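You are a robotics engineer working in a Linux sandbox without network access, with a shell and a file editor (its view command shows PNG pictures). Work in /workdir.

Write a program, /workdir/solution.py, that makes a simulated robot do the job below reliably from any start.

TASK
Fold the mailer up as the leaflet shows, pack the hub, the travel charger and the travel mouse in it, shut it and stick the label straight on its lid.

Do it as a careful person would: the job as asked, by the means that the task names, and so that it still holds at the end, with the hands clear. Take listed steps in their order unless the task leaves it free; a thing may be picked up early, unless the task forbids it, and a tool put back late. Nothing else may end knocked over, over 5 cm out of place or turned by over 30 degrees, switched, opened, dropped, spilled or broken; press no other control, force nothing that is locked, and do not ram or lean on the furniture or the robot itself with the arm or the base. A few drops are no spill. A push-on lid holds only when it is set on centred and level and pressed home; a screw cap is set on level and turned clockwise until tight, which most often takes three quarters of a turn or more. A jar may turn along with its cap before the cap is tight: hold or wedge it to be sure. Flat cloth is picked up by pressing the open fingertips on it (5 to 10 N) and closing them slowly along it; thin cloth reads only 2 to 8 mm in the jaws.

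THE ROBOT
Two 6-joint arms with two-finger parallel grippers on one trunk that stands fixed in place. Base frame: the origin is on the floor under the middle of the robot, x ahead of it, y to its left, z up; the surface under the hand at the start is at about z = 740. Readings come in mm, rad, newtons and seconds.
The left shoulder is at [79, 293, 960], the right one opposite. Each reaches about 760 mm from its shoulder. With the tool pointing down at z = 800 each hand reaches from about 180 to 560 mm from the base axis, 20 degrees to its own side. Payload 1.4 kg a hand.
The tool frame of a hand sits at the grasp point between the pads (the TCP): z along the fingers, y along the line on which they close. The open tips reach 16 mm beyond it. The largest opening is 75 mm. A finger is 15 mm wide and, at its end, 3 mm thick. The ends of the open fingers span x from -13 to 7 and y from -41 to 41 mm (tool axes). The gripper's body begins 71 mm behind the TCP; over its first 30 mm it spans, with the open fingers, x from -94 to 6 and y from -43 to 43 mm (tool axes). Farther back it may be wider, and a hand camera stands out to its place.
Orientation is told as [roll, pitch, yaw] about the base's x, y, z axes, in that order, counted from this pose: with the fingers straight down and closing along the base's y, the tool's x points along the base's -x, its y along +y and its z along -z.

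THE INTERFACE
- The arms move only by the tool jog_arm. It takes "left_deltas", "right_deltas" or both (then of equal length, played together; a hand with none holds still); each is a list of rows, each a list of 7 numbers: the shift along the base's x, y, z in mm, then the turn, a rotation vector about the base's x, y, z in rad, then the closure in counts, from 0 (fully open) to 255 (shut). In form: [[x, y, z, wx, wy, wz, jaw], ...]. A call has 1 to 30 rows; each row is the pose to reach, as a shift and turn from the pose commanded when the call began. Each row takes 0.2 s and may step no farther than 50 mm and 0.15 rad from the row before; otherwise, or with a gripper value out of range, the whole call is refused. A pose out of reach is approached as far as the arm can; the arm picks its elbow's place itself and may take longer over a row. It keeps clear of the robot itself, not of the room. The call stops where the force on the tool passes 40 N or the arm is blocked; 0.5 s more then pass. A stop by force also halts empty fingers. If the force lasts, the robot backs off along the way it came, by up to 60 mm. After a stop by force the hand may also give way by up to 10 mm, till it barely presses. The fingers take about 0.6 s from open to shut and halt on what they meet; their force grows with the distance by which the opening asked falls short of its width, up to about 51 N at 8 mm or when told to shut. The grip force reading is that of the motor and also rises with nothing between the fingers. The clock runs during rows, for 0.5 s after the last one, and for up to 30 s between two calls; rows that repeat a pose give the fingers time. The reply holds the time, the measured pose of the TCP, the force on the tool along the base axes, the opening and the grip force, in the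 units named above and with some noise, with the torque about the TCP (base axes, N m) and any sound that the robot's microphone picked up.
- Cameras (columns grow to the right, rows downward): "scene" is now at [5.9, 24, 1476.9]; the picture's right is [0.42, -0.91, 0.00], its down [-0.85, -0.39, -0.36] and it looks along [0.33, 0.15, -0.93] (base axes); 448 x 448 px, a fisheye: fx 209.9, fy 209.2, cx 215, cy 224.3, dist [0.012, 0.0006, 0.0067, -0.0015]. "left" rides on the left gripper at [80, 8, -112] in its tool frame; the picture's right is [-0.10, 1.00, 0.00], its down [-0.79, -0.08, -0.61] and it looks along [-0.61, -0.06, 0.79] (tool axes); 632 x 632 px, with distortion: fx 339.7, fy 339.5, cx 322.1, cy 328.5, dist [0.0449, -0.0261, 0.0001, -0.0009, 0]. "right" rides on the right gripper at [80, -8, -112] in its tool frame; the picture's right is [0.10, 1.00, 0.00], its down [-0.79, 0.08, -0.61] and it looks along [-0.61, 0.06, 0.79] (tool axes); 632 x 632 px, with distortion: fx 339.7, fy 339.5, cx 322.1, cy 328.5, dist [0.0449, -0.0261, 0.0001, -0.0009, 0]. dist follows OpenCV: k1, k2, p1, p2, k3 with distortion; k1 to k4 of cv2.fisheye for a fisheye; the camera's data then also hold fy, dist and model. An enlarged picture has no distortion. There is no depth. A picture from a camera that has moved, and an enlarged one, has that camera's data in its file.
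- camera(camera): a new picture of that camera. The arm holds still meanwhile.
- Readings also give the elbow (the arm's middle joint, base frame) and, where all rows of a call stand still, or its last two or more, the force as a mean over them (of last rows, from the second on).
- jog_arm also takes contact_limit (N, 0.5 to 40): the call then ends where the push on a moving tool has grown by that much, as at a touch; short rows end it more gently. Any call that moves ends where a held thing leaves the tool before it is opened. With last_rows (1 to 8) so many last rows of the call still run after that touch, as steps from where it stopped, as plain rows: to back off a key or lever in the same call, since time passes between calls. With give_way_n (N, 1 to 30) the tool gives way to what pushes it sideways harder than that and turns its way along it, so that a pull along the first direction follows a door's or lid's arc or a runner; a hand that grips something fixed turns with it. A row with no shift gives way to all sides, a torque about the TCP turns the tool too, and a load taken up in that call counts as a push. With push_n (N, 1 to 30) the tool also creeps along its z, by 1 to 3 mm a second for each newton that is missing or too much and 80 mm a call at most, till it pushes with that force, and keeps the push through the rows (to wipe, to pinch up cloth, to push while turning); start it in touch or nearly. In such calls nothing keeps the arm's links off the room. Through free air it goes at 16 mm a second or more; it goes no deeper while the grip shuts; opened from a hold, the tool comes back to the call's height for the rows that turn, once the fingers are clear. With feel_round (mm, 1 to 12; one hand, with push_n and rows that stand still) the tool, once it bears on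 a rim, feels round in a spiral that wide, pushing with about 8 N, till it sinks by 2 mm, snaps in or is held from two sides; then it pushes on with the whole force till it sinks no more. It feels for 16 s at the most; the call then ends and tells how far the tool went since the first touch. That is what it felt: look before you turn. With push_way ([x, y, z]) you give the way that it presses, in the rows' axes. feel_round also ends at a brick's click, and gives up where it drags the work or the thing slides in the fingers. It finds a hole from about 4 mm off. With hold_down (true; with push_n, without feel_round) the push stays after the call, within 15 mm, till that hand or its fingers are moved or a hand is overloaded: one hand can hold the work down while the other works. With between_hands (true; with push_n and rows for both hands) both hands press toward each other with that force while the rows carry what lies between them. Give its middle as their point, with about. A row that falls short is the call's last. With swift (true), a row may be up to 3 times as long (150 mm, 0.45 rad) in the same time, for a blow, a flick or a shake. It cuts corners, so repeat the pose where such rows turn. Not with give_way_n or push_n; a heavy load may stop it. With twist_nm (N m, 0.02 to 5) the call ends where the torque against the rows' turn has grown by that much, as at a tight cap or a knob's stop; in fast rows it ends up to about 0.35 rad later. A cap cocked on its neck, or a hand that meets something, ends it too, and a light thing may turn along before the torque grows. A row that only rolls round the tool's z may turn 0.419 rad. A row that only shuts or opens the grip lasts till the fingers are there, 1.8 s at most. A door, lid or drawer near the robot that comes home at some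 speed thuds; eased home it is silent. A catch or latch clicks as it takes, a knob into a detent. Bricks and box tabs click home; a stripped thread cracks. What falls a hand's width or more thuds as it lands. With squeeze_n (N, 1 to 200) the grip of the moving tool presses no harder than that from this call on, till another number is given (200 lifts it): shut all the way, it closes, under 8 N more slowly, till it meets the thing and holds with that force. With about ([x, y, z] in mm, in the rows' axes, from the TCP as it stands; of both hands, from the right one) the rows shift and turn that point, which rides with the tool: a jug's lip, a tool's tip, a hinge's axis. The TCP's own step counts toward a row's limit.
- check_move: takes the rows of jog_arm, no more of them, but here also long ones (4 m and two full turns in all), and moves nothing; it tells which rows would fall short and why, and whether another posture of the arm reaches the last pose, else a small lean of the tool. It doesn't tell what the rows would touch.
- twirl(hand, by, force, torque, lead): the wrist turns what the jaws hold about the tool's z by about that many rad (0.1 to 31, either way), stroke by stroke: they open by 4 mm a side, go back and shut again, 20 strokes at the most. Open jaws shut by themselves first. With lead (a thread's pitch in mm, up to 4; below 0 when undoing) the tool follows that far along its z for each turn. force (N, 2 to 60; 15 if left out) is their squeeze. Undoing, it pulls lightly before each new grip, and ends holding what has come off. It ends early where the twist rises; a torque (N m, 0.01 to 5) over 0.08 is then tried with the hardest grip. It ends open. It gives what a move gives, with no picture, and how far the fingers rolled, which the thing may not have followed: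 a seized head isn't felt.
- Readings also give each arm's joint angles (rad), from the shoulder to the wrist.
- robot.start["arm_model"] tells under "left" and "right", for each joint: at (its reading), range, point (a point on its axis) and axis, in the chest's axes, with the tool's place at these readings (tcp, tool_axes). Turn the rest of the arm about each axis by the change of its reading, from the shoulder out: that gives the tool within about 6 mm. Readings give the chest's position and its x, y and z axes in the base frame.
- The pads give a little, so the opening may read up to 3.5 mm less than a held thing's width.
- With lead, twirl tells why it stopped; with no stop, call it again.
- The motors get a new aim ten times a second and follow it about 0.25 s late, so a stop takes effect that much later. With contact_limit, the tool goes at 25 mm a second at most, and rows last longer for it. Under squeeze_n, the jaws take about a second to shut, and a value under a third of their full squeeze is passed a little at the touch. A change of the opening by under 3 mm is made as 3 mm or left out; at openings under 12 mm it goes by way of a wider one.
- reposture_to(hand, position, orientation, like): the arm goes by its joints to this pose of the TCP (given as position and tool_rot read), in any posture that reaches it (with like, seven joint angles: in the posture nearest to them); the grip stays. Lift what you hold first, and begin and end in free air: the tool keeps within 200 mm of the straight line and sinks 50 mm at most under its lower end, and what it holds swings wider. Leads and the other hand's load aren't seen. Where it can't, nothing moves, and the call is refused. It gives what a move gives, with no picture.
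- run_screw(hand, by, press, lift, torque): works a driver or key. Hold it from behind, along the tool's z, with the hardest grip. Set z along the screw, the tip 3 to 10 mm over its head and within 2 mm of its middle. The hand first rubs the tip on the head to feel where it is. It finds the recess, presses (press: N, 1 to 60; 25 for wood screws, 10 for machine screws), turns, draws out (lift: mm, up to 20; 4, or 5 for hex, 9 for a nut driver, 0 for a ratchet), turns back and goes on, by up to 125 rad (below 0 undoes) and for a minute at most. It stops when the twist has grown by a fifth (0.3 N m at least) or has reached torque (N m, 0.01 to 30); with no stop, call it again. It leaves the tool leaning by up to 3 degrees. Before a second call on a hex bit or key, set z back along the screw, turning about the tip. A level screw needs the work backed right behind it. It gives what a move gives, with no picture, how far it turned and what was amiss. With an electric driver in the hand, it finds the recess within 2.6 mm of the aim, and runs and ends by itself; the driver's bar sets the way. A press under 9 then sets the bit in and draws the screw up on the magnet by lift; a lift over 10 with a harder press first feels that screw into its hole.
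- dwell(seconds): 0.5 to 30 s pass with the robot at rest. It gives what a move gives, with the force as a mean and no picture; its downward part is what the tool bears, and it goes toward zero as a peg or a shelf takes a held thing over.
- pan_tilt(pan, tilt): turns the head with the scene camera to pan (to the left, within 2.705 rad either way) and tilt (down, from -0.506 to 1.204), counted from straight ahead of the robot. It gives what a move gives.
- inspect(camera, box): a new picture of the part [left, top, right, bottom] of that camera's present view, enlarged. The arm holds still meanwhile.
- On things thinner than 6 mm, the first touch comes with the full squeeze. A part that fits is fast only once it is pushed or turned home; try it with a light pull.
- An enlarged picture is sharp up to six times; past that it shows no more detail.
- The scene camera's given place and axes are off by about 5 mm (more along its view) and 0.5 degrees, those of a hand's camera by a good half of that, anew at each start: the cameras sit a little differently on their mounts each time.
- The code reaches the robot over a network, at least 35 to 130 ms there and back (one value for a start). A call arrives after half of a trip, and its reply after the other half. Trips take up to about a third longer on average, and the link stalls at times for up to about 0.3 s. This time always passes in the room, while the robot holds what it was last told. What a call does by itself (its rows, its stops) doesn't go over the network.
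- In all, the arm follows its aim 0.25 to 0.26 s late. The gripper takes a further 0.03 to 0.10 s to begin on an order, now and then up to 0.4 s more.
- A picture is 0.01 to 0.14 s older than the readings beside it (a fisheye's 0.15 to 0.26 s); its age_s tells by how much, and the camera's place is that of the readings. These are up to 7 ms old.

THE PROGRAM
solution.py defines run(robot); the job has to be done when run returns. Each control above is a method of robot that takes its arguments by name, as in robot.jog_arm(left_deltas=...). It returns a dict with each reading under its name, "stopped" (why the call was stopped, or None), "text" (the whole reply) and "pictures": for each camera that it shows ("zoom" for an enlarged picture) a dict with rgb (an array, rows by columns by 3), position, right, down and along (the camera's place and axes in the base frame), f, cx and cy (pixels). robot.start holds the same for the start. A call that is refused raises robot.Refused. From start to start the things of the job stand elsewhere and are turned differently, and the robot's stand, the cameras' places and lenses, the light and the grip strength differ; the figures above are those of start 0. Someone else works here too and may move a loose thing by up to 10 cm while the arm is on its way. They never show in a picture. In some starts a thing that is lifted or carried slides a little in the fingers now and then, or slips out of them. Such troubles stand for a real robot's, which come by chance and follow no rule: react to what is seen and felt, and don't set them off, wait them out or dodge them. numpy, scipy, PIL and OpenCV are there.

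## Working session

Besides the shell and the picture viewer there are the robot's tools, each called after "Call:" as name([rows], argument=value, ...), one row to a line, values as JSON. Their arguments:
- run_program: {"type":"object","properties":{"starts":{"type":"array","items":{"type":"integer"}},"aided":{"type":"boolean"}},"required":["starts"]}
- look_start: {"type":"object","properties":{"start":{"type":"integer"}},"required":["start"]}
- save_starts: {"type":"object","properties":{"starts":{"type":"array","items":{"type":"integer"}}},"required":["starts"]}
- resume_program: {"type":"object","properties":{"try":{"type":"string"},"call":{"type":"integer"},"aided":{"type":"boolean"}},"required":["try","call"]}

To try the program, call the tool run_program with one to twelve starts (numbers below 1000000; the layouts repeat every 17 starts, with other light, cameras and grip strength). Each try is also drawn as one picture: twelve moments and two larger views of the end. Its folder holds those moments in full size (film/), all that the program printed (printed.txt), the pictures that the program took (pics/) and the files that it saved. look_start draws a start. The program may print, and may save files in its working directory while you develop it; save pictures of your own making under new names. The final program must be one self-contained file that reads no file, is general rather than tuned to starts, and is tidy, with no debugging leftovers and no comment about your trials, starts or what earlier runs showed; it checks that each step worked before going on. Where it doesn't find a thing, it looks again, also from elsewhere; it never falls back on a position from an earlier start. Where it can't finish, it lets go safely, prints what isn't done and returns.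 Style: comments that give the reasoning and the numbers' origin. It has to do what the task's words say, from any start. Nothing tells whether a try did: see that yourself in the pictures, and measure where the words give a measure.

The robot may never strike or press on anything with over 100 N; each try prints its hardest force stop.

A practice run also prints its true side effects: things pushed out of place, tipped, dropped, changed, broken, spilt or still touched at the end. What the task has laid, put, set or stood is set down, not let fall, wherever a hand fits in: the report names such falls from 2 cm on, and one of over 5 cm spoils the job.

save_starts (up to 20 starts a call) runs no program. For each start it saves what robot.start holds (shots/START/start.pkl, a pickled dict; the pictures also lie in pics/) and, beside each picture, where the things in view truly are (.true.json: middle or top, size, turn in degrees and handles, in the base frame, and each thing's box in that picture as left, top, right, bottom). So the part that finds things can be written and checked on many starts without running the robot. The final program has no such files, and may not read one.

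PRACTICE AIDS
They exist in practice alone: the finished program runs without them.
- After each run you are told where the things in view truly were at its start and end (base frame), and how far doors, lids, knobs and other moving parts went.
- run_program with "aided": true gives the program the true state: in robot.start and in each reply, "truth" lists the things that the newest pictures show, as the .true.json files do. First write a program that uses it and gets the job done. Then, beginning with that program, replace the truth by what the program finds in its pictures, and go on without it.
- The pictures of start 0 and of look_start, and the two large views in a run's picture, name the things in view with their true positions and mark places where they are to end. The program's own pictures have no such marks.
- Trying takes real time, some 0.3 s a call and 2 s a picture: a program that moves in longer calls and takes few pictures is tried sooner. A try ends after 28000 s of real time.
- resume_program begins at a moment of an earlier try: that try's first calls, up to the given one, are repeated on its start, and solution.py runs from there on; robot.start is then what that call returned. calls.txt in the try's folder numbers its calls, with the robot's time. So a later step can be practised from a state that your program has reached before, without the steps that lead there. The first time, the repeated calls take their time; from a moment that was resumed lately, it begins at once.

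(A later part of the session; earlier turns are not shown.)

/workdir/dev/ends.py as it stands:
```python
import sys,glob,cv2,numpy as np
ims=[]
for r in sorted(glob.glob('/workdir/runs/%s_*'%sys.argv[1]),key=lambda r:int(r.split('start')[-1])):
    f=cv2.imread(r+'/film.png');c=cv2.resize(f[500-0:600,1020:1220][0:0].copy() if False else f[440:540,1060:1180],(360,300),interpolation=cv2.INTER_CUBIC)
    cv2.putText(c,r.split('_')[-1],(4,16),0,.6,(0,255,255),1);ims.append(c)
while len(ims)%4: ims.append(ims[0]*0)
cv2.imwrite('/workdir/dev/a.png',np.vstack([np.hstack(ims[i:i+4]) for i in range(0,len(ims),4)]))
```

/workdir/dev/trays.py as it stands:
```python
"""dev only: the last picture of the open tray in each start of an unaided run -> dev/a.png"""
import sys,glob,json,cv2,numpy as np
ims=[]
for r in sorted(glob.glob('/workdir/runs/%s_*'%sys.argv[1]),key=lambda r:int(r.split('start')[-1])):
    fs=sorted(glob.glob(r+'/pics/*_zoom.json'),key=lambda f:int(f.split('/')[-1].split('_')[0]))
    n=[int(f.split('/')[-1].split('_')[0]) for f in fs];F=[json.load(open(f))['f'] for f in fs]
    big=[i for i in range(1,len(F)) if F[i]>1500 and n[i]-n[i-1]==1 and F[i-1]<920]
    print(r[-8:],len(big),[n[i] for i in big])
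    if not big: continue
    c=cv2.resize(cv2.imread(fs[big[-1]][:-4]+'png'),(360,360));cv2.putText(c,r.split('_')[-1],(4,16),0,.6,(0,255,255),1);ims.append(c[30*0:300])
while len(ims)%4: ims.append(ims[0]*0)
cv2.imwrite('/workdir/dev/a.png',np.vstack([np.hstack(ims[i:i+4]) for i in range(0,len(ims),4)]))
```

```bash
cd /workdir && cat src/e_bench.py src/i_job.py
```

```text
# ---------------------------------------------------------------- looking round

# (yaw, lean, toward) of the right hand for its pictures of the blank; the left one mirrors them.
# They span the postures in which the hands then work.
GAUGE_VIEWS = [(20, 10, 40), (-45, 20, 40), (-20, 35, 90), (45, 40, 80), (95, 30, 100), (135, 15, 60),
               (80, 30, 10), (10, 35, 0)]


def mirrored(side, yaw, lean=0.0, toward=0.0):
    """Axes given for the right hand, for the hand of either side."""
    return hand(-side * yaw, lean, -side * toward)


class Bench(Rig):
    """Gauging the arms, and keeping track of what lies where."""

    def __init__(self, robot):
        super().__init__(robot)
        self.place = None               # x, y and heading of the mailer
        self.folds = {}                 # the angle of each of its panels
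        self.things = {}                # x, y and heading of the goods and of the label
        self.ground = None              # the table's colour to the head camera
        self.edge = None                # x of its front edge
        self.spots = None               # the places on it where goods can lie, and where the label can
        self.heights = None             # map of what stands on it and has to stay

    @property
    def box(self):
        return on_table(*self.place)

    def park(self, *arms):
        self.rise(*arms)
        self.play({arm: arm.swing(PARKED, FULL_OPENING) for arm in arms})

    def rise(self, *arms, height=100.0):
        """Lift hands over the things on the table; those that are far out come nearer as they rise."""
        plans = {}
        for arm in arms:
            lack, way = TABLE_Z + height - arm.aim[2, 3], (arm.points[0] - arm.aim[:3, 3]) * [1, 1, 0]
            for nearer in (0, 0.4, 1) if lack > 5 else ():
                target = pose(lack * (UP + nearer * unit(way))) @ arm.aim
                if arm.solve(target, arm.goal)[1] < 1:
                    plans[arm] = arm.along([target], 180)
                    break
        if plans:
            self.play(plans)

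    def overview(self):
        return self.look(grid(MAP_X[[15, -1]], MAP_Y[[15, -5]], TABLE_Z))

    def look_at_blank(self):
        return self.look(carry(self.box, np.c_[OUTLINE * 1.1, np.zeros(len(OUTLINE))]))

    def gauge_head(self):
        """Find the blank, and correct the head camera's height and tilt so that it lies flat on the table."""
        self.place, seen = spot_blank(self.overview())
        if seen < 0.6:
            return False
        picture = self.look_at_blank()

        def head(x):
            return pose(picture.told[:3, 3] + x[3] * UP, turn([x[4], x[5], 0]) @ picture.told[:3, :3])
        fit = fit_outline(picture, lambda x: invert(on_table(*(self.place + x[:3]))) @ head(x),
                          [20, 20, 5, 8, 0.01, 0.01], (14, 8, 4, 3, 3))
        if fit is not None:
            self.place, self.head.frame = self.place + fit[0][:3], head(fit[0])
        return fit is not None

    def find_blank(self):
        """Measure where the flat blank lies now, and return how far that is from where it was."""
        before = self.place
        for anew in (False, True, True):
            if anew:
                self.park(*self.arms.values())
                place, seen = spot_blank(self.overview())
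                self.place = place if seen > 0.4 else before
            picture = self.look_at_blank()
            fit = fit_outline(picture, lambda x: invert(on_table(*(self.place + x))) @ picture.frame,
                              [30, 30, 10], (20, 12, 6, 3, 3))
            if fit is not None:
                self.place = self.place + fit[0]
                return np.linalg.norm(shift(before, self.place) * [1, 1, 3])
        raise Stuck("the blank can't be found")

    def show_blank(self, arm):
        """Show the blank to a hand's camera from several sides."""
        middle = carry(self.box, [50, 0, 0])
        for view in GAUGE_VIEWS:
            axes = mirrored(arm.side, *view)
            # The fingers leave the picture free around 20 degrees off the tool's axis.
            sight = axes @ [-sin(20), 0, cos(20)]
            place = middle - 320 * sight - axes @ arm.camera_seat()[:3, 3]
            place = np.clip(place, [230, -300, TABLE_Z + 130], [520, 300, TABLE_Z + 220])
            home = np.r_[arm.points[0, :2] + [250, -arm.side * 150], place[2]]
            for share in (0, 0.25, 0.5, 0.75):
                joints = arm.posture(pose(place + share * (home - place), axes))
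                if joints is not None and arm.leeway(joints) > 0.01:
                    plan = arm.swing(joints, FULL_OPENING)
                    self.play({arm: plan + plan[-1:] * 3})
                    sight_blank(arm, self.look_from(arm), self.box)
                    break

    def gauge(self):
        """Find the blank, and with it the errors of the head camera and of both arms."""
        for arm in self.arms.values():
            self.anchor(arm)
        self.park(*self.arms.values())
        for tilt in (1.1, 1.0, 1.2):
            self.aim_head(tilt=tilt)
            if self.gauge_head():
                break
        else:
            raise Stuck("the blank can't be found")
        for arm in self.arms.values():
            for _ in range(3):
                arm.sightings, arm.errors = [], USUAL.copy()
                self.show_blank(arm)
                self.park(arm)
                # If the blank was moved meanwhile, the pictures don't belong together.
                if self.find_blank() < 2 and len(arm.sightings) >= 6:
                    break
            else:
                raise Stuck(f"the {arm.name} arm can't be gauged")

    def measure_edge(self):
        """The robot's own plate hides a near edge from the head, so the hand that will work there looks."""
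        arm = self.arms[RIGHT]
        for y in (-150, -280, -400, -30):       # an overhanging blank can hide 450 mm of it
            self.edge = find_edge(self.look_down(arm, [330, y, 130], 80))
            if self.edge is not None:
                return self.park(arm)
        raise Stuck("the table's edge can't be found")

    def tiles(self):
        """Enlarged pictures from the head that together show the table within the arms' reach."""
        return [self.look(grid([x - 150, x + 150], [y - 170, y + 170], TABLE_Z))
                for x in (330, 600) for y in (390, 130, -130, -420)]

    def views(self, tiles=None):
        """Ever new sets of (picture, the table's colour in it, lenience), each with the likeness that will do."""
        # Parked arms hide the table's ends, so they then swing farther out or in.
        for swung, enough in ((0.0, SURE), (-0.6, SURE), (0.4, LIKELY)):
            if swung or not tiles:
                self.rise(*self.arms.values())
                self.play({arm: arm.swing(PARKED + [swung, 0, 0, 0, 0, 0]) for arm in self.arms.values()})
                tiles = self.tiles()
            yield [(tile, self.ground, 1.0) for tile in tiles], enough
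        # What the lid or the feeder hides from the head, a hand sees from above.
        pictures = []
        for arm in self.arms.values():
            pictures += [self.look_down(arm, [x, arm.side * y, 200]) for x, y in [(300, 420), (400, 330), (300, 240)]]
            self.park(arm)
        yield [(picture, table_colour(picture, picture.frame[:2, 3] + rectangle(50, 200, -150, 150)), HAND_LENIENCE)
               for picture in pictures], SURE

    def look_down(self, arm, place, yaw=0.0):
        """A picture from a hand that stands still at a place over the table."""
        plan = arm.swing(arm.posture(pose(TABLE_Z * UP + place, hand(yaw, 10))), FULL_OPENING)
        self.play({arm: plan + plan[-1:] * 3})
        return self.look_from(arm)

    def seek(self, name, tiles=None):
        """Find a thing anywhere on the table but where the others lie."""
        best, spots = (0.0, None), self.spots[name == "label"]
        for other, place in self.things.items():
            if other != name:
                spots = spots[np.linalg.norm(spots - place[:2], axis=1) > (70 if other == "label" else 30)]
        for views, enough in self.views(tiles):
            finds = [find_thing(picture, ground, LOOKS[name], spots, lenience) for picture, ground, lenience in views]
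            best = max(best, *finds, key=lambda found: found[0])
            if best[0] > enough:
                self.things[name] = best[1]
                trace(self, "seek", name, best)
                return
        raise Stuck(f"the {name} can't be found")

    def chart(self):
        """Find the label and the goods, and map what else stands on the table."""
        pictures, free = self.tiles(), patch(placed(self.place, OUTLINE))
        self.ground, bare = map_table(pictures, free)
        free |= bare
        points = grid(MAP_X, MAP_Y, TABLE_Z)[..., :2]
        reach = np.min([np.linalg.norm(points - arm.points[0, :2], axis=-1) for arm in self.arms.values()], 0)
        # Goods have mostly table round them, unlike the drawings on the leaflet and the print on the label.
        ring = disc(76) - np.pad(disc(60), 4)
        around = cv2.filter2D(np.float32(free), -1, ring / ring.sum())
        self.spots = points[(around > 0.45) & (reach < 620)], points[reach < 680]
        for name in ("label",) + GOODS[::-1]:
            self.seek(name, pictures)
        eye = self.head.frame[:3, 3]
        for name in GOODS:
            foot = footprint(name, self.things[name], 8)
            hidden = eye[:2] + (foot - eye[:2]) * (1 + GOODS_HEIGHT / (eye[2] - TABLE_Z))
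            free |= patch(foot) | patch(hidden)
        free[MAP_X < max(self.edge + 12, 200)] = 1      # up to 200 the robot's plate hides the table
        fixed = cv2.morphologyEx(1 - free, cv2.MORPH_OPEN, disc(12))
        _, parts, stats, _ = cv2.connectedComponentsWithStats(fixed)
        small = stats[parts, cv2.CC_STAT_AREA] * CELL ** 2 < 100 ** 2
        feeder = patch(placed(self.things["label"], FEEDER))
        self.heights = np.maximum(fixed * np.where(small, LOW, TALL), TALL * feeder)

    def heights_but(self, name=None):
        """The map of heights with the goods in it but one, a little widened."""
        heights = self.heights
        for other in set(GOODS) & set(self.things) - {name}:
            heights = np.maximum(heights, (GOODS_HEIGHT + 5) * patch(footprint(other, self.things[other])))
        return cv2.dilate(heights, disc(4))

    def locate(self):
        """Look for the mailer in the shape that it has by now; returns how far it has moved."""
        if not self.folds:
            return self.find_blank()
        if "front" not in self.folds:
            # Still nearly flat, it is sought all over the table: begun far off, a fit may settle on it turned round.
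            before, (place, seen) = self.place, spot_blank(self.overview())
            self.place = place if seen > 0.5 else before
            self.survey("floor", "back")
            return np.linalg.norm(shift(before, self.place) * [1, 1, 2])
        if self.folds["back"] < 75:
            return self.survey(*(name for name in ("floor", "back") if name in self.folds))
        unlatched = [side for side in SIDES if 0 < self.folds.get(("inner", side), 0) < 90]
        return self.survey("lid", *((name, side) for side in unlatched for name in ("outer", "rim")))

    def survey(self, *loose):
        """Measure the mailer's place, and the angles of the panels named; returns how far it has moved."""
        before, folds = self.place, self.folds
        for margin in (40, 160, 40, 40):
            frames = panel_frames(self.box, folds)
            corners = np.vstack([carry(frames[name], np.pad(PANELS[name][3], ((0, 0), (0, 1)))) for name in PANELS])
            picture = self.look(np.r_[corners + [margin, margin, 0], corners - [margin, margin, 0]])
            brown = brownness(picture, self.ground, self.edge, self.arms.values())
            last, (self.place, self.folds, covered) = self.place, fit_mailer(picture, brown, self.place, folds, loose)
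            trace(self, "survey", picture, loose, covered)
            # The label covers a third of what is seen of the shut box.
            if margin < 100 and covered > 0.55 and np.linalg.norm(shift(last, self.place) * [1, 1, 3]) < 25:
                return np.linalg.norm(shift(before, self.place) * [1, 1, 2])
        raise Stuck("the mailer isn't to be seen as it should be")
# ---------------------------------------------------------------- the job

# Where the mailer lies for each part of the work.
Stations = namedtuple("Stations", "opening walls first_side second_side rest")


class Job(Labeller):
    """The steps in their order."""

    def __init__(self, robot):
        super().__init__(robot)
        self.stations = None
        self.prise_side = None          # the hand that opens the blank
        self.wall_side = None           # the hand that raises the front and back walls
        self.first = None               # the side wall that is folded first

    def look_round(self):
        self.gauge()
        trace(self, "gauged")
        self.measure_edge()
        self.chart()

    def plan(self):
        """Choose a place for each step, and the hands that work in it. Returns the points that the hands pass."""
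        # Each step is planned with the grip by which the mailer is then taken to the next one's place.
        def walls(side, first):
            return lambda job: (job.raise_walls(side), job.grip_back(job.arms[-first], job.place))

        def first_side(first):
            return lambda job: (job.first_side(first, job.place), job.grip_front(job.arms[first], job.place))

        def second_side(job):
            job.second_side(-self.first, job.place)
            job.grip_front(job.arms[RIGHT], job.place)

        def lid(job):
            job.fold_flaps(job.place)
            job.tuck_in()
        brink = np.array([(max(self.edge + FLOOR_X - OVERHANG, NEAREST), y, 0) for y in range(-150, 131, 10)])
        ways = {side: self.station(lambda job: job.prise(side), OUTLINE, self.place, brink) for side in (RIGHT, LEFT)}
        # Under the plate, each mm more of lever that a hand can get counts much.
        self.prise_side = min(ways, key=lambda side: ways[side].cost - 40 * self.lever(self.arms[-side])[0])
        choices = [ways[self.prise_side]]
        ways = {(side, first): self.station(walls(side, first), OUTLINE, choices[0].place)
                for side in SIDES for first in SIDES}
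        sides = {first: min((RIGHT, LEFT), key=lambda side: ways[side, first].cost) for first in SIDES}
        then = {first: self.station(first_side(first), WALLS_SHAPE, ways[sides[first], first].place) for first in SIDES}
        self.first = min(SIDES, key=lambda first: ways[sides[first], first].cost + then[first].cost)
        self.wall_side = sides[self.first]
        choices += [ways[self.wall_side, self.first], then[self.first]]
        for step in (second_side, lid):
            choices.append(self.station(step, BOX_SHAPE, choices[-1].place))
        trace(self, "note", self.wall_side, self.first, *((np.round(c.cost), c.place) for c in choices))
        self.expect(all(choice.cost < np.inf for choice in choices), "there is no room to fold the mailer")
        self.stations = Stations(*(choice.place for choice in choices))
        return np.vstack([choice.points for choice in choices])

    def make_room(self):
        """Put aside the goods that lie where the hands or the mailer will pass."""
        points, needed = self.plan(), np.zeros_like(patch(OUTLINE))
        needed[cells(points[points[:, 2] < TABLE_Z + GOODS_HEIGHT + 15])] = 1
        flat = [self.place, *self.route(self.place, self.stations.opening), self.stations.walls]
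        for way, shape in ((flat, OUTLINE), (self.stations[1:], WALLS_SHAPE)):
            for start, goal in zip(way, way[1:]):
                for place in np.linspace(start, start + shift(start, goal), 8):
                    needed |= patch(placed(place, shape))
        for name in GOODS[::-1]:
            self.set_aside(name, cv2.dilate(needed, disc(16)))
        self.park(*self.arms.values())
        self.find_blank()

    def open_blank(self):
        """Give the back crease a first bend, so that pressing on one half of the blank lifts the other."""
        self.slide(self.stations.opening, [6, 12, 3])
        self.prise(self.prise_side)
        self.park(*self.arms.values())
        self.locate()

    def stand_walls(self):
        if "front" not in self.folds:
            self.slide(self.stations.walls, [8, 10, 3])
        self.raise_walls(self.wall_side)

    def bring_to_rest(self):
        """Move the tray to where it is packed and shut, while it is still light."""
        if np.any(abs(shift(self.place, self.stations.rest)) > [12, 20, 5]):
            self.grip_front(self.arms[RIGHT], self.stations.rest)
            self.let_go(self.arms[RIGHT])

    def steps(self):
        return [
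            ("finding the things", self.look_round),
            ("making room", self.make_room),
            ("opening the blank", self.open_blank),
            ("the front and back walls", self.stand_walls),
            ("the first side wall", lambda: self.first_side(self.first, self.stations.first_side)),
            ("the second side wall", lambda: self.second_side(-self.first, self.stations.second_side)),
            ("moving the tray", self.bring_to_rest),
            *((f"packing the {name}", lambda name=name: self.pack(name)) for name in GOODS),
            ("the lid's flaps", lambda: self.fold_flaps(self.stations.rest)),
            ("shutting the lid", lambda: self.shut(self.stations.rest)),
            ("the label", self.stick_label)]


def run(robot):
    job = Job(robot)
    steps = job.steps()
    for done, (_, step) in enumerate(steps):
        try:
            job.insist(step)
        except (Stuck, robot.Refused) as trouble:
            with suppress(Stuck, robot.Refused):
                job.withdraw()
            print(f"Stopped, as {trouble}. Not done: {', '.join(name for name, _ in steps[done:])}.")
            return
    print("The mailer is folded, packed, shut and labelled.")
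```

```bash
cd /workdir && cat src/e_move.py; cat dev/aid.py; cat dev/snaps.py; cat dev/stub_reach.py
```

```text
# ---------------------------------------------------------------- moving the mailer about

MIDDLE = np.array([[45.0, 0.0]])    # of the smallest circle round the flat blank
# Where a fingertip may press to drag the blank; the first 16 stay low when its back crease is bent.
DRAG_POINTS = np.array([(x, side * y) for x, y in [
    (30, 185), (-30, 185), (30, 130), (-30, 130), (-85, 122), (-85, 40), (0, 60), (85, 122), (180, 110), (245, 55),
    (170, 30)] for side in SIDES])
# What the mailer is dragged by: points, their height, the hands' twists off the line from their shoulders, their least
# lean and hardest push. On the shut box the hands are near each other, so they lean apart, or the wrists would meet.
Handle = namedtuple("Handle", "points top twists lean push")
FLAT_BLANK = Handle(DRAG_POINTS, CARD, (30, 65), 0, 13)
BENT_BLANK = Handle(DRAG_POINTS[:16], CARD, (30, 65), 0, 13)
SHUT_BOX = Handle(np.array([(0, 80), (0, -80)]), LID_Z, (-35,), 15, 10)
# Lines along a hand's edges, in its own frame: x from and to, y with shut fingers, z, and the share
# of the opening that adds to y. Fingers first, then their rail, the motors and the camera.
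HAND_POINTS = np.array([(x, side * y, z, side * share) for side in SIDES for x0, x1, y, z, share in [
    (-5, 6, 3, 0, 0.5), (-30, 6, 10, -26, 0.5), (-52, 6, 19, -47, 0.5), (-93, 6, 24, -66, 0.5),
    (-93, 6, 24, -82, 0.5), (-82, -3, 43, -82, 0), (-82, -3, 43, -102, 0), (-82, -3, 15, -102, 0),
    (-92, -14, 24, -135, 0), (-78, -10, 28, -168, 0), (-78, -10, 28, -200, 0), (-78, -10, 28, -235, 0),
    (72, 102, 20, -124, 0), (72, 102, 20, -154, 0)] for x in np.linspace(x0, x1, 2 + (x1 - x0) // 25)])
WALLS_SHAPE = np.array(rectangle(-65, 75, -223, 223), float)    # what the mailer covers with two walls up
BOX_SHAPE = np.array(rectangle(-60, 85, -140, 140), float)      # and with all four
USUAL_PLACE = np.array([355.0, -10.0, 0.0])     # of the mailer: both hands have the most play round it
OVERHANG = 18.0                     # of the floor at the table's edge, to tip the blank; it would fall at 110
COLUMN = 84.0                       # the radius of the robot's column, which the overhanging blank may meet
NEAREST = COLUMN + FLOOR_X + WALL + 6       # of the flat blank
STATIONS = np.mgrid[325:426:10, -150:131:10, -25:11:5].reshape(3, -1).T.astype(float)    # what both can reach
# A place for a step, with its cost and the points through which the hands then pass.
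Choice = namedtuple("Choice", "cost place points")


def hand_points(tip, opening):
    return carry(tip, HAND_POINTS[:, :3] + opening * np.outer(HAND_POINTS[:, 3], [0, 1, 0]))


def off_plate(tcp, opening):
    """How far a hand keeps from the plate that carries the arms. The robot judges that by the pose it reads."""
    x, _, z = hand_points(tcp @ TIP, opening).T
    return np.max([x - 158, z - 855, 790 - z], 0).min()


def distances(taken):
    """For each cell of the map how far it is from the cells taken; negative within them."""
    outside, inside = (cv2.distanceTransform(np.uint8(part), cv2.DIST_L2, 5) for part in (taken == 0, taken > 0))
    return CELL * np.minimum(outside - inside, 500)


def hindrance(arm, target, opening, heights):
    """How many points of a hand would meet something at a pose; infinite if the arm can't take it."""
    joints, points = arm.posture(target), hand_points(target, opening)
    if joints is None or arm.leeway(joints) < 0.04 or off_plate(arm.chain(joints)[0], opening) < 12:
        return np.inf
    return np.sum(points[:, 2] - TABLE_Z < heights[cells(points)] - 1)


def drag_pushes(way, handle):
    """The force of a fingertip at each pose of the way along which it drags the mailer."""
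    onward = unit(np.gradient([at[:3, 3] for at in way], axis=0))
    # A fingertip that goes ahead of its wrist digs in by itself. One that trails it has to press harder,
    # as the joints' friction may take up 7 N.
    trails = [direction @ at[:3, :3] @ WRIST for direction, at in zip(onward, way)]
    onward[0] = 0                       # from then on the table's friction takes 3 N at least
    return 3 * onward - np.outer(np.interp(trails, [-20, 20], [8, handle.push]), UP)


class Mover(Bench):
    """Moving the hands round the mailer, choosing places for it and dragging it there."""

    def in_room(self, vectors):
        """Shifts or forces that are given along the mailer's axes, along the robot's."""
        return np.asarray(vectors, float) @ self.box[:3, :3].T

    def spot(self, place, axes, point=(0, 0, 0)):
        """The pose of a hand that has a point of its own at a place; place and axes in the mailer's frame."""
        return self.box @ pose(np.asarray(place, float) - axes @ point, axes)

    def lag(self, arm):
        """What a hand lacks to its aim, in the mailer's frame."""
        return (arm.aim - arm.tip)[:3, 3] @ self.box[:3, :3]

    def travel(self, targets):
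        """Swing hands {arm: (pose, opening)} through the air to poses that are high over the table."""
        self.rise(*targets)
        postures = {arm: arm.posture(target) for arm, (target, _) in targets.items()}
        if any(joints is None for joints in postures.values()):
            raise Stuck("a place is out of reach")
        self.play({arm: arm.swing(joints, targets[arm][1]) for arm, joints in postures.items()})

    def stand_by(self, *arms):
        """Beside the mailer the hands hide little of it, and can turn any way."""
        self.travel({arm: (self.beside(arm), arm.opening) for arm in arms})

    def beside(self, arm):
        return pose([max(self.place[0] - 45, 300), self.place[1] + arm.side * 210, TABLE_Z + 110],
                    mirrored(arm.side, 0, 25, 90))

    def hop(self, targets, height=70.0):
        """Bring hands {arm: (pose, opening)} to poses by way of a height over the table."""
        plans = {}
        for arm, (target, opening) in targets.items():
            ends = [pose([0, 0, max(0, TABLE_Z + height - end[2, 3])]) @ end for end in (arm.aim, target)]
            plans[arm] = arm.along([*ends, target], 180, opening=[arm.opening, opening, opening])
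        self.play(plans)
        self.settle(*targets)

    def hold(self, arm, place, axes, force=22.0, height=70.0):
        """Pin the card to the table under the shut fingers, so that friction holds it against half that force."""
        target = self.spot([*place, CARD], axes)
        self.hop({arm: (pose(20 * UP) @ target, 0)}, height)
        self.move(arm, [target, target], 40, [(0, 0, 0), -force * UP])

    def unhold(self, *arms):
        self.play({arm: arm.along([arm.tip, pose(30 * UP) @ arm.tip], 80) for arm in arms})

    def withdraw(self):
        """Let go of whatever the hands touch, draw them out the way that their fingers point, and park them."""
        for arm in self.arms.values():
            with suppress(Stuck):
                if arm.laden:           # goods are set down first
                    self.move(arm, [pose((TABLE_Z + 4 - arm.tip[2, 3]) * UP) @ arm.tip], 25, contact_limit=8)
            with suppress(Stuck):
                self.move(arm, [arm.tip] * 3, opening=min(arm.gap + 14, FULL_OPENING), squeeze_n=200)
                self.move(arm, [arm.aim @ pose([0, 0, -50])])
        self.park(*self.arms.values())

    def insist(self, step, tries=4):
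        """Do a step; where it goes wrong, let go, see how the mailer lies, and begin it again."""
        for _ in range(tries - 1):
            try:
                return step()
            except Stuck as trouble:
                print(f"Trying again, as {trouble}.")
                trace(self, "trouble", trouble, *self.arms.values())
            with suppress(Stuck):
                self.withdraw()
                if self.ground is not None:
                    self.locate()
        return step()

    def rehearse(self, step, place):
        """Go through step(job) in the mind, with the mailer at a place.

        Returns a cost for coming near a joint's limit or the robot's plate, the points that the
        hands pass, and the moments {side: (joints, push, opening)} of the whole step."""
        twin, moves, moments = copy.copy(self), [], []
        twin.place, twin.arms = np.array(place), {side: copy.copy(arm) for side, arm in self.arms.items()}
        for arm in twin.arms.values():
            arm.give = 0.0              # that is kept for when the mailer lies a little off the place

        def play(plans, **_):
            for i in range(max(len(plan) for plan in plans.values())):
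                for arm in (arm for arm in plans if i < len(plans[arm])):
                    moves.append((arm, *plans[arm][i]))
                    arm.joints, arm.push, arm.opening = plans[arm][i]
                    arm.goal = arm.joints
                moments.append({side: (arm.goal, arm.push, arm.opening) for side, arm in twin.arms.items()})
            return "heard: click, click"
        twin.play = play
        twin.settle = twin.rest = twin.survey = twin.expect = twin.sight = lambda *_: True
        twin.slip = lambda *_: None
        try:
            twin.stand_by(*twin.arms.values())
            del moves[:], moments[:-1]
            step(twin)
        except Stuck:
            return np.inf, None, None
        leeway = min(arm.leeway(joints) for arm, joints, _, _ in moves)
        plate = min(off_plate(arm.asked(joints, push), opening) for arm, joints, push, opening in moves)
        points = np.concatenate([hand_points(arm.tip_at(joints), opening) for arm, joints, _, opening in moves])
        return 3000 * max(0, 0.05 - leeway) + 3 * max(0, 14 - plate) ** 2, points, moments

    def clashes(self, moments):
        """In how many of the moments the robot would hold one arm off the other. Only it knows that, so it is asked."""
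        steps = [{arm: (pose([0, -4 * side, 0]) @ arm.asked(*moment[side][:2]), moment[side][2])    # 8 mm to spare
                  for side, arm in self.arms.items()} for moment in moments[::2]]
        close, count = [step for step in steps if apart(*(to for to, _ in step.values()))[0] < 260], 0
        for i in range(0, len(close), 20):
            rows = {arm.name + "_deltas": [arm.row(*step[arm]) for step in steps[:1] + close[i:i + 20]]
                    for arm in self.arms.values()}
            short = re.search(r"row ([\d, ]+)\(.*other arm", self.robot.check_move(**rows)["text"])
            count += 2 * len(short[1].split(",")) if short else 0
        return count

    def station(self, step, shape, before, places=STATIONS):
        """Choose where the mailer, which covers a shape, is to lie for a step."""
        # Costs count as mm off the usual place. Having to move the mailer at all counts 50.
        cost = np.linalg.norm((places - USUAL_PLACE) * [1.5, 1, 3], axis=1)
        cost += 50 * np.any(places != before, 1)
        cost += 1e4 * (placed(places, PANELS["floor"][3])[..., 0].min(1) < self.edge - OVERHANG - 1)
        for first in places[np.argsort(cost)]:
            if (points := self.rehearse(step, first)[1]) is not None:
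                break
        else:
            return Choice(np.inf, before, None)
        # The hands take the same room round the mailer wherever it lies. They are to keep 14 mm off other things.
        points = np.unique(6 * np.round(carry(invert(on_table(*first)), points) / 6), axis=0)
        points = np.r_[points, edge_points(shape, 25)[0]]
        for height in (LOW, TALL):
            room, low = distances(self.heights >= height), points[points[:, 2] < height]
            cost += [12 * max(0, 14 - room[cells(placed(place, low))].min()) for place in places]
        best, guess = Choice(np.inf, before, None), np.zeros(len(places))
        for _ in range(200):
            i = np.argmin(cost + guess)
            if cost[i] + guess[i] >= best.cost:
                break
            lack, points, moments = self.rehearse(step, places[i])
            if cost[i] + lack < best.cost and (count := self.clashes(moments)):
                lack += 100 + 15 * count
            best = min(best, Choice(cost[i] + lack, places[i], points), key=lambda choice: choice.cost)
            # Places near a poor one are likely to be poor too.
            guess = np.maximum(guess, min(lack, 200) * np.exp(-np.sum(((places - places[i]) / [15, 25, 8]) ** 2, 1)))
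            guess[i] = np.inf
        return best

    def expect(self, worked, trouble):
        if not worked:
            raise Stuck(trouble)

    def route(self, start, goal):
        """Places, one drag apart, by which the flat blank gets to a goal without touching what has to stay."""
        room, turned = distances(self.heights), shift(start, goal)[2]
        rim = edge_points(OUTLINE, 40)[0][:, :2] - MIDDLE
        ends = placed([start, goal], MIDDLE)[:, 0]
        # A way leads by one stop, and the blank turns before it, at it or after it.
        stops = grid(np.arange(self.edge + 130, 500, 20), np.arange(-200, 201, 20), 0).reshape(-1, 3)[:, :2]
        ways = [np.c_[[ends[0], stop, stop, ends[1]], start[2] + turned * np.array([0, *shares, 1])]
                for stop in [ends[1], *stops] for shares in ((1, 1), (0.5, 0.5), (0, 0), (0, 1), (0.25, 0.75))]

        def cost(way):
            points = placed(np.linspace(way[:-1], way[1:], 10), rim)
            gaps = np.minimum(room[cells(points)], np.linalg.norm(points, axis=-1) - COLUMN).min(-1)
            lengths = np.linalg.norm(np.diff(way, axis=0) * [1, 1, 3], axis=1)
            return lengths @ (1 + np.mean(np.maximum(0, 25 - gaps) ** 2, 0) / 40) + 30 * np.count_nonzero(lengths > 1)
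        way, places = min(ways, key=cost), []
        for a, b in zip(way, way[1:]):
            count = int(np.ceil(max(abs(b - a) / [200, 200, 40]) - 0.02))
            places += [np.r_[placed(a + (b - a) * (i + 1) / count, -MIDDLE)[0], a[2] + (b - a)[2] * (i + 1) / count]
                       for i in range(count)]
        return places

    def meets_body(self, arm, way):
        """Whether the robot would hold an arm off its body on a way, or past its end, where a lagging hand is sent."""
        joints, rows, onward = arm.posture(way[0]), [], unit((way[-1] - way[0])[:3, 3])
        for target in way + [pose(far * onward) @ way[-1] for far in (8, 16)]:
            joints = arm.solve(target, joints)[0]
            rows.append(arm.row(arm.asked(joints, -8 * UP), 0))
        return "robot's body" in self.robot.check_move(**{arm.name + "_deltas": rows})["text"]

    def drag_way(self, arm, tracks, handle, other):
        """The poses of a hand along the track farthest out on its side that it can follow, clear of the other's way."""
        heights, tight = self.heights_but(), []
        for track in sorted(tracks, key=lambda track: -min(arm.side * track[:, 1])):
            out = track - arm.points[0, :2]
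            # Beyond 400 mm from its shoulder a hand has to lean outward; nearer, that would fold the arm up.
            leans = np.interp(np.linalg.norm(out, axis=1), [380, 620], [handle.lean, 45])
            for twist in handle.twists if track[:, 0].min() > self.edge + 12 else ():
                # Leant fingers stand on a corner, 6 mm from their middle.
                way = [pose([*point, TABLE_Z + handle.top + 6 * sin(lean)],
                            hand(bearing(out[3]) - arm.side * twist, lean, bearing(out[3])))
                       for point, lean in zip(track, leans)]
                tried = [way[0], way[3], way[5], pose(100 * UP) @ way[0], pose(30 * UP) @ way[5]]
                if (all(cdist(hand_points(a, 0), hand_points(b, 0)).min() > 35 for a, b in zip(way, other))
                        and not any(hindrance(arm, at, 0, heights) for at in tried)):
                    if not self.meets_body(arm, way):
                        return way
                    trace(self, "note", "tight", arm.name, track[0], track[5], twist)
                    tight.append(way)
        self.expect(tight, "the mailer is out of reach")
        return tight[0]

    def haul(self, plans):
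        """Play the plans of a drag three steps at a time, so that a fingertip that digs in is eased before it jams."""
        heard, eased = "", dict.fromkeys(plans, 0.0)
        for i in range(0, max(map(len, plans.values())), 3):
            for arm in plans:           # a drag reads up to 18 N; digging in makes more than twice as much of a push
                eased[arm] += max(0, arm.force[2] - 18) / 2
            heard += self.play({arm: [(joints, np.r_[push[:2], min(push[2] + eased[arm], -3)], opening)
                                      for joints, push, opening in plan[i:i + 3] or plan[-1:]]
                                for arm, plan in plans.items()})
        return heard

    def catch_up(self, ends):
        """Make up what the two soft arms lag behind the places {arm: place} to which they drag the mailer."""
        for _ in range(6):
            lags = np.array([(end - arm.tip[:3, 3]) * [1, 1, 0] for arm, end in ends.items()])
            # Card doesn't stretch, so the part with which the hands would only strain against each other is left out.
            line = unit(np.subtract(*ends.values()) * [1, 1, 0])
            lags -= np.outer((lags - lags.mean(0)) @ line, line)
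            most = np.linalg.norm(lags, axis=1).max()
            # One row of 14 mm at a time, so that it ends as soon as the robot holds a hand off its body.
            steps = zip(ends, lags * 14 / max(most, 14))
            if most < 3 or "out of reach" in self.haul(
                    {arm: arm.along([pose(step) @ arm.aim], 80, arm.push) for arm, step in steps}):
                return

    def drag(self, goal, handle):
        """Drag the mailer to a place under two fingertips, which press on two of the handle's points."""
        tracks = placed(np.linspace(self.place, self.place + shift(self.place, goal), 6), handle.points)
        # A fingertip creeps over the card by 2 mm and a seventh of its way, so it starts that much behind.
        tracks += (tracks - tracks.mean(0)) * (0.14 + 2 / (np.linalg.norm(tracks[5] - tracks[0], axis=1)[:, None] + 1))
        ways, way = {}, []
        for arm in self.arms.values():
            ways[arm] = way = self.drag_way(arm, tracks.swapaxes(0, 1), handle, way)
        self.travel({arm: (pose(100 * UP) @ way[0], 0) for arm, way in ways.items()})
        self.hop({arm: (pose(25 * UP) @ way[0], 0) for arm, way in ways.items()})
        pushes = {arm: drag_pushes(way, handle) for arm, way in ways.items()}
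        self.play({arm: arm.along(way[:1] * 2, 50, [(0, 0, 0), pushes[arm][0]]) for arm, way in ways.items()})
        # The push is right only at the height where the card stopped the finger.
        slips = {arm: arm.tip[:3, 3] - way[0][:3, 3] for arm, way in ways.items()}
        ways = {arm: pose(slips[arm] * UP) @ way for arm, way in ways.items()}
        with suppress(Stuck):           # a drag that ends early is seen by the caller's look
            self.haul({arm: arm.along(way[1:], 80, pushes[arm][1:]) for arm, way in ways.items()})
            self.catch_up({arm: way[-1][:3, 3] + slips[arm] for arm, way in ways.items()})
        self.unhold(*ways)
        self.place = np.array(goal, float)
        self.park(*ways)

    def slide(self, goal, near_enough):
        """Bring the blank to a place, looking after each drag where it has got to."""
        places = self.route(self.place, goal)
        for _ in range(len(places) + 6):
            if len(places) <= 1 and np.all(abs(shift(self.place, goal)) < near_enough):
                return
            self.drag(places.pop(0) if places else goal, BENT_BLANK if self.folds else FLAT_BLANK)
            if self.locate() > 40:
                places = self.route(self.place, goal)
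            trace(self, "dragged", self.place, goal)
        raise Stuck("the blank doesn't slide to its place")
from harness import *
import harness
import sys;sys.path.insert(0,'/workdir/dev')
from harness import *
from functools import lru_cache
@lru_cache(8)
def job_of(run):
    c=sorted(glob.glob(f'/workdir/ck/{run}_*.pkl'),key=os.path.getmtime) or sorted(glob.glob(f'/workdir/ck/*_{run.split("_")[1]}_*.pkl'),key=os.path.getmtime)
    return pickle.load(open(c[-1],'rb'))[0] if c else None
def load(f):
    d=pickle.load(open(f,'rb'));job=job_of(f.split('/')[-3])
    if job is None: return None
    p=Picture({**d['data'],'rgb':cv2.imread(f[:-3]+'png')[...,::-1].copy()},d['frame'])
    for s,a in job.arms.items(): a.__dict__.update(d['arms'][s])
    return p,d,job
import sys;sys.path.insert(0,'/workdir/dev')
from aid import *
import traceback
class J(Job):
    def note(s,reply):
        r=super().note(reply)
        if 'out of reach' in reply['text']:
            log('     at',[f'{x.name}:{x.lineno}' for x in traceback.extract_stack()[-6:-2]],*[f'{a.name[0]} q {np.round(100*a.joints)} goal {np.round(100*a.goal)} trim {a.trim}' for a in s.arms.values() if a.name+' hand out' in reply['text']])
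        return r
TRIES[0]=2
@safe
def run(robot):
    try: go(robot,upto=10,cls=J)
    finally:
        for a in JOB[0].arms.values(): log(a.name,'zero',np.round(100*a.errors[ZERO],1),'low',np.round(100*a.low),'high',np.round(100*a.high))
        log(JOB[0].stations)
```

```bash
cd /workdir && cat dev/harness.py; cat dev/stub.py; cat dev/ed.py; grep -n "LOOKS = " -B6 -A12 src/*.py; ls ck | sed 's/.*_start//' | awk -F_ '{print $1%17, $2}' | sort -n | uniq -c | head -80; cat runs/141_start215/calls.txt | tail -60
```

```text
"""dev only: loads src/*.py, adds checkpoints + logging"""
import glob,os,pickle,time,sys
for f in sorted(glob.glob('/workdir/src/*.py')): exec(compile(open(f).read(),f,'exec'))
np.set_printoptions(precision=1,suppress=True,linewidth=200)
SH={'front wall':'F','back wall':'B','lid':'lid','tuck flap':'tuck','left front ear':'LFe','right front ear':'RFe','left back ear':'LBe','right back ear':'RBe','left outer wall':'Lo','left wall top':'Lt','left inner wall':'Li','right outer wall':'Ro','right wall top':'Rt','right inner wall':'Ri','left lid wing':'Lw','right lid wing':'Rw'}
def log(*a):
    with open('log.txt','a') as f: print(*a,file=f)
class Counted:
    def __init__(s,r,n): s._r=r;s.n=n;s.Refused=r.Refused;s.start=r.start;s.truth=r.start.get('truth');s.t=r.start.get('t');s.calls=[]
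    def __getattr__(s,k):
        def f(**kw):
            r=getattr(s._r,k)(**kw);s.n+=1;s.truth=r.get('truth',s.truth);s.t=r.get('t',s.t)
            for l in r['text'].split('\n'):
                if k=='check_move': continue
                if 'of reach' in l or 'so far' not in l and ('sound' in l or 'heard' in l or 'stop' in l or 'short' in l): log('   #',s.n,l)
            return r
        return f
def truth(job):
    o=[]
    for t in job.robot.truth or []:
        n=t['name']
        if n=='mailer': o.insert(0,'box %d,%d,%d'%tuple(t['centre'])+f" h{wrap(t['yaw']+90):.0f}"+(f" TILT {t['tilt']}" if t['tilt'] else ''))
        elif 'now' in t and n[7:] in SH and abs(t['now'])>.9: o.append(f"{SH[n[7:]]}={t['now']:.0f}")
    if not any(x.startswith('B=') for x in o):
        for t in job.robot.truth or []:
            if t['name'].endswith('back ear') and job.place is not None:
                a=np.array(t['axis'])*(1 if 'left' in t['name'] else -1)@job.box[:3,:3];o.append(f'B~{np.degrees(np.arctan2(a[2],a[0])):.0f}');break
    if not any(x.startswith('F=') for x in o):
        for t in job.robot.truth or []:
            if t['name'].endswith('front ear') and job.place is not None:
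                a=np.array(t['axis'])*(1 if 'left' in t['name'] else -1)@job.box[:3,:3];o.append(f'F~{np.degrees(np.arctan2(-a[2],a[0])):.0f}');break
    return ' '.join(o[:1]+sorted(o[1:]))
def state(job,tag,*arms):
    o=f'[{job.robot.n}] {tag}: '+truth(job)
    for a in arms:
        B=invert(job.box)
        o+=f' | {a.name[0]} off {(B@a.tip)[:3,3]-(B@a.aim)[:3,3]} F {a.force.round().astype(int)} g{a.gap}'
    log(o)
def snap(job,tag,w=230,c=(20,0,20),hands=()):
    p=job.look(carry(job.box,np.array(c)+[[0,w,0],[0,-w,0]]));keep(job,p,tag);tr=list(job.robot.truth or [])
    for s in hands:
        keep(job,job.look_from(job.arms[s]),tag+'_'+job.arms[s].name[0]);tr+=[t for t in job.robot.truth or [] if t['name'] not in [x['name'] for x in tr]]
    job.robot.truth=tr
    state(job,tag);return p
def keep(job,p,tag):
    os.makedirs('snaps',exist_ok=True);n=f'snaps/{job.robot.n:04d}_{tag}'
    cv2.imwrite(n+'.png',p.rgb[...,::-1])
    pickle.dump(dict(data={k:v for k,v in p.data.items() if k!='rgb'},frame=p.frame,truth=job.robot.truth,place=job.place,folds=dict(getattr(job,'folds',{})),arms={s:dict(joints=a.joints,slack=a.slack,errors=a.errors,gap=a.gap,goal=a.goal) for s,a in job.arms.items()}),open(n+'.pkl','wb'))
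def ck(job,tag):
    job.rest();r=job.robot;job.robot=None;C=job.__class__;job.__class__=Job
    os.makedirs('/workdir/ck',exist_ok=True)
    key='%s_%s_%s'%(job.reply['t'],job.reply['left_position'],job.reply['right_position'])
    pickle.dump((job,r.n),open(f'/workdir/ck/{os.path.basename(os.getcwd())}_{r.n}_t{job.reply["t"]}.pkl','wb'));job.robot=r;job.__class__=C
    log('CHECKPOINT',tag,os.path.basename(os.getcwd()),r.n)
JOB=[]
def begin(robot,cls):
    r=begin_(robot,cls);JOB[:]=[r[0]];return r
def begin_(robot,cls):
    if robot.start.get('t',1)==0: return cls(Counted(robot,0)),True
    st=os.path.basename(os.getcwd()).split('_')[1]
    c=sorted(glob.glob(f'/workdir/ck/*_{st}_*.pkl'),key=lambda f:(abs(float(f.split('_t')[-1][:-4])-robot.start['t']),-os.path.getmtime(f)))
    job,n=pickle.load(open(c[0],'rb'));job.__class__=cls;job.robot=Counted(robot,n);log('RESUMED',c[0],robot.start['t']);job.note(robot.start)
    for a in job.arms.values(): a.give=.35;a.low[2]=STRETCHED
    job.__dict__.setdefault('filled_without',{});job.__dict__.setdefault('fallen',set())
    if type(getattr(job,'stations',None)) is tuple: job.stations=Stations(*job.stations)
    return job,False

def tipzoom(job,a,tag,pt=(0,0,0),w=50):
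    p=Picture(job.robot.start['pictures'][a.name]) if a.name in job.robot.start.get('pictures',{}) else Picture(pickle.load(open('/workdir/shots/0/start.pkl','rb'))['pictures'][a.name])
    u,v=p.pixels(pt,a.camera_seat())
    keep(job,Picture(job.robot.inspect(camera=a.name,box=[int(u-w),int(v-w),int(u+w),int(v+w)])['pictures']['zoom'],a.tip@a.camera_seat()),tag)

def ang(job,name):
    for t in job.robot.truth or []:
        if t['name']=='mailer '+name: return t['now']
    return float('nan')
def tplace(job):
    for t in job.robot.truth or []:
        if t['name']=='mailer': return np.array([*t['centre'][:2],wrap(t['yaw']+90)])+getattr(job,'off',np.array([4,-5.4,-.4]))

def safe(f):
    def run(robot):
        try: f(robot)
        except Exception as e:
            import traceback
            log('EXC',repr(e),[(os.path.basename(x.filename)[:3],x.lineno) for x in traceback.extract_tb(e.__traceback__)][1:])
            if JOB: snap(JOB[0],'exc',hands=SIDES);state(JOB[0],'exc',*JOB[0].arms.values());log([(invert(JOB[0].box)@a.tip)[:3,3] for a in JOB[0].arms.values()])
    return run

def zoomat(job,a,tag,pt,w=50):
    """zoom of a hand camera at a point of the mailer's frame"""
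    p=Picture(pickle.load(open('/workdir/shots/1/start.pkl','rb'))['pictures'][a.name],a.tip@a.camera_seat())
    u,v=np.clip(p.pixels(carry(job.box,pt)),w,632-w)
    keep(job,Picture(job.robot.inspect(camera=a.name,box=[int(u-w),int(v-w),int(u+w),int(v+w)])['pictures']['zoom'],p.frame),tag)
def fine(job,side='left'):
    a=[ang(job,side+n) for n in(' outer wall',' wall top',' inner wall')];c=np.cumsum(a)
    log('   fine',a,'tab y %.1f z %.1f'%(FLOOR_Y+[57,7,58]@cos(c),1.4+[57,7,58]@sin(c)))
def thing(job,name):
    for t in job.robot.truth or []:
        if t['name']==name: return np.array([*t['centre'][:2],t['yaw']])+getattr(job,'off',np.array([4,-5.4,-.4]))
def tlog(job,*names):
    log('   ',*[f"{t['name']} {t['centre']} yaw {t['yaw']} tilt {t['tilt']} z{t['foot_top_z']};" for t in job.robot.truth or [] if t['name'] in names])

SNAP=set();TRIES=[2]
def fmt(a):
    if isinstance(a,(float,np.floating)): return f'{a:.2f}'
    if isinstance(a,(tuple,list)): return '('+','.join(map(fmt,a))+')'
    return str(a)
def pn(n): return n if isinstance(n,str) else ('L' if n[1]>0 else 'R')+n[0]
def mine(job,t):
    """a true place in the program's frame"""
    M=getattr(job,'M',np.eye(4));p=carry(M,t['centre'])
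    return np.r_[p[:2],t['yaw']+bearing(M[:3,0])+(t['name']!='hub')*90]
def align(job):
    m=[t for t in job.robot.truth or [] if t['name']=='mailer']
    if m: job.M=job.box@invert(on_table(*m[0]['centre'][:2],m[0]['yaw']+90))
def err(job,name,place):
    for t in job.robot.truth or []:
        if t['name']==name and place is not None:
            e=place-mine(job,t);e[2]=wrap(e[2],180);return f'err{e}'
    return 'err?'
def trace(job,tag,*args):
    if "play" in job.__dict__: return
    arms=[a for a in args if isinstance(a,Arm)];pics=[a for a in args if isinstance(a,Picture)];rest=[a for a in args if not isinstance(a,(Arm,Picture))]
    for p in pics: keep(job,p,tag.replace(' ','_'))
    n=job.robot.n
    if tag=='gauged': return align(job)
    if tag=='seek': return log(f'[{n}] seek',args[0],fmt(args[1]),err(job,args[0],args[1][1]))
    if tag=='sight': return log(f'[{n}] sight',*map(fmt,rest),err(job,rest[0],None if rest[2] is None else job.things[rest[0]]+rest[2]))
    if tag=='survey': return log(f'[{n}] survey',job.place,err(job,'mailer',job.place),fmt(rest[1]),*[f'{pn(k)}:{job.folds[k]:.0f}' for k in rest[0]],'|',truth(job))
    if tag in('label','slip'):
        T={t['name']:t for t in job.robot.truth or []};e=''
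        if 'label' in T and 'mailer' in T: m,l=T['mailer'],T['label'];e=f"true {about(UP,-m['yaw']-90)@(np.array(l['centre'])-m['centre'])} {wrap(l['yaw']-m['yaw'])}"
        return log(f'[{n}] label',*map(fmt,rest),e)
    if tag in('lag','dragged','note'): return log(f'[{n}]',tag,*map(fmt,rest))
    if tag in SNAP or tag=='trouble' or '*' in SNAP:
        tr=[]
        for nm,p in [('',job.look(carry(job.box,np.array([20,0,20])+[[0,260,0],[0,-260,0]])))]:
            keep(job,p,tag.replace(' ','_'));tr=list(job.robot.truth or [])
        for a in arms:
            keep(job,job.look_from(a),tag.replace(' ','_')+'_'+a.name[0]);tr+=[t for t in job.robot.truth or [] if t['name'] not in [x['name'] for x in tr]]
        job.robot.truth=tr
    state(job,' '.join([tag]+list(map(fmt,rest))),*arms)
def go(robot,upto=99,snap=(),cls=None):
    SNAP.clear();SNAP.update(snap)
    j,fresh=begin(robot,cls or Job)
    for i,(n,f) in enumerate(j.steps()):
        if getattr(j,'stage',0)<=i<=upto:
            log(f'--- {i} {n} [{j.robot.n}] t={j.robot.t}');(j.insist(f,TRIES[0]) if i>0 else f());j.stage=i+1;ck(j,n)
    return j
def jump(robot,stage,upto=99,snap=(),cls=None):
    """go on from a moment that is no checkpoint (hands clear)"""
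    SNAP.clear();SNAP.update(snap);j,_=begin(robot,cls or Job)
    for a in j.arms.values(): a.goal=a.joints.copy();a.opening=a.gap;j.anchor(a)
    for i,(n,f) in enumerate(j.steps()):
        if stage<=i<=upto:
            log(f'--- {i} {n} [{j.robot.n}] t={j.robot.t}');j.insist(f,TRIES[0]);j.stage=i+1;ck(j,n)
import sys;sys.path.insert(0,'/workdir/dev')
from aid import *
TRIES[0]=3
@safe
def run(robot): go(robot,snap={'tipped'})
def sub(p,a,b,n=1):
    p='/workdir/src/'+p+'.py' if '/' not in p else p
    s=open(p).read();assert a in s,(p,a);open(p,'w').write(s.replace(a,b) if n==0 else s.replace(a,b,n))
def redef(p,name,new):
    """replace a whole def (method or function)"""
    import re
    p='/workdir/src/'+p+'.py';s=open(p).read();m=re.search(r'^( *)def '+name+r'\(.*\n(?:(?:\1 +.*)?\n)*',s,re.M);assert m,name
    body=m[0].rstrip('\n');open(p,'w').write(s[:m.start()]+new.strip('\n')+(m[0][len(body):] if new.strip() else '')+s[m.end():])
src/d_sight.py-1-
src/d_sight.py-2-
src/d_sight.py-3-# ---------------------------------------------------------------- the things on the table
src/d_sight.py-4-
src/d_sight.py-5-# Length, width, heights of the rim that faces the camera and of the far one, and how square the
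src/d_sight.py-6-# outline is (2 would be an ellipse); then light and the two tints over those of the table.
src/d_sight.py:7:LOOKS = {
src/d_sight.py-8-    "hub": (105, 34, 2, 17, 50, (-0.03, -0.08, -0.03)),
src/d_sight.py-9-    "travel charger": (64, 44, 2, 19, 50, (0.35, -0.04, -0.02)),
src/d_sight.py-10-    "travel mouse": (95, 55, 10, 10, 2.5, (-0.70, -0.48, -0.18)),
src/d_sight.py-11-    "label": (91, 102, 75, 75, 50, (0.44, -0.04, -0.02))}
src/d_sight.py-12-# Length, width and height of a thing that has fallen and stands on a narrow face.
src/d_sight.py-13-ON_EDGE = {"hub": [(105, 17, 34)], "travel charger": [(64, 22, 44), (44, 22, 64)], "travel mouse": []}
src/d_sight.py-14-FEEDER = rectangle(-46, 98, -60, 60)        # with the label on it, from the label's middle
src/d_sight.py-15-GOODS = ("hub", "travel charger", "travel mouse")
src/d_sight.py-16-GOODS_HEIGHT = 23.0
src/d_sight.py-17-LOW, TALL = 45.0, 82.0              # heights allowed for a small thing that has to stay, and for a large one
src/d_sight.py-18-SURE, LIKELY = 0.35, 0.22           # a thing in plain view has a likeness of 0.4 to 0.7
src/d_sight.py-19-HAND_LENIENCE = 1.6                 # a hand shades what its camera sees, so colours vary this much more
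      1 0 109
      1 0 113
      1 0 115
      1 0 119
      1 0 122
      2 0 201
      1 0 213
      1 0 216
      1 0 222
      1 0 245
      1 0 258
      1 0 265
      1 0 282
      1 0 284
      1 0 294
      1 0 296
      1 0 304
      1 0 317
      1 0 318
      1 0 323
      1 0 326
      1 0 327
      1 0 339
      1 0 340
      1 0 347
      1 0 357
      1 0 358
      1 0 365
      1 0 369
      1 0 374
      1 0 377
      1 0 386
      1 0 395
      1 0 397
      1 0 398
      1 0 402
      1 0 405
      1 0 413
      1 0 422
      1 0 426
      1 0 433
      1 0 441
      1 0 452
      1 0 454
      1 0 470
      1 0 475
      2 0 482
      1 0 491
      1 0 494
      1 0 504
      1 0 514
      1 0 526
      1 0 54
      1 0 540
      1 0 549
      2 0 56
      1 0 560
      1 0 570
      1 0 580
      1 0 593
      5 0 65
      1 0 91
      2 1 100
      1 1 102
      2 1 107
      1 1 110
      1 1 113
      2 1 115
      1 1 116
      1 1 120
      1 1 122
      1 1 126
      1 1 129
      1 1 131
      1 1 135
      1 1 138
      1 1 140
      1 1 143
      2 1 148
      1 1 149
239 205.3 s jog_arm
240 206.5 s jog_arm
241 207.7 s jog_arm
242 208.8 s jog_arm
243 208.9 s inspect
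244 209.3 s check_move
245 209.7 s check_move
246 210.8 s check_move
247 210.9 s check_move
248 211.0 s check_move
249 212.1 s check_move
250 212.2 s check_move
251 212.2 s check_move
252 213.5 s check_move
253 213.5 s check_move
254 213.6 s check_move
255 213.7 s check_move
256 214.8 s check_move
257 214.8 s check_move
258 214.9 s check_move
259 214.9 s check_move
260 219.0 s check_move
261 219.1 s check_move
262 219.2 s check_move
263 219.2 s check_move
264 220.6 s check_move
265 220.6 s check_move
266 220.7 s check_move
267 220.8 s check_move
268 223.1 s check_move
269 223.1 s check_move
270 223.2 s check_move
271 223.2 s check_move
272 228.6 s check_move
273 228.7 s check_move
274 228.8 s check_move
275 228.8 s check_move
276 230.1 s check_move
277 230.2 s check_move
278 230.2 s check_move
279 231.5 s check_move
280 231.6 s check_move
281 231.7 s check_move
282 232.8 s check_move
283 232.8 s check_move
284 234.3 s check_move
285 234.4 s check_move
286 234.4 s check_move
287 234.5 s check_move
288 234.6 s check_move
289 236.2 s check_move
290 236.2 s check_move
291 236.3 s check_move
292 236.3 s check_move
293 236.4 s check_move
294 238.3 s jog_arm
295 239.4 s jog_arm
296 240.6 s jog_arm
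297 241.8 s jog_arm
298 243.1 s jog_arm
```

```bash
cd /workdir && python dev/ends.py 141 && cp dev/a.png dev/ends141.png && python dev/trays.py 141 && cp dev/a.png dev/trays141.png; nproc
```

```text
start205 7 [444, 465, 499, 502, 528, 531, 554]
start211 6 [366, 393, 396, 421, 424, 448]
start212 7 [489, 510, 561, 564, 590, 593, 617]
start213 6 [433, 456, 459, 484, 487, 511]
start215 0 []
start216 6 [488, 513, 516, 541, 544, 570]
start217 7 [434, 459, 462, 486, 489, 513, 574]
start218 6 [399, 422, 425, 450, 453, 478]
start219 6 [518, 543, 546, 570, 574, 596]
start220 8 [341, 362, 409, 459, 462, 485, 489, 512]
start221 7 [439, 463, 466, 491, 494, 517, 550]
start231 6 [454, 478, 481, 506, 509, 532]
2
```

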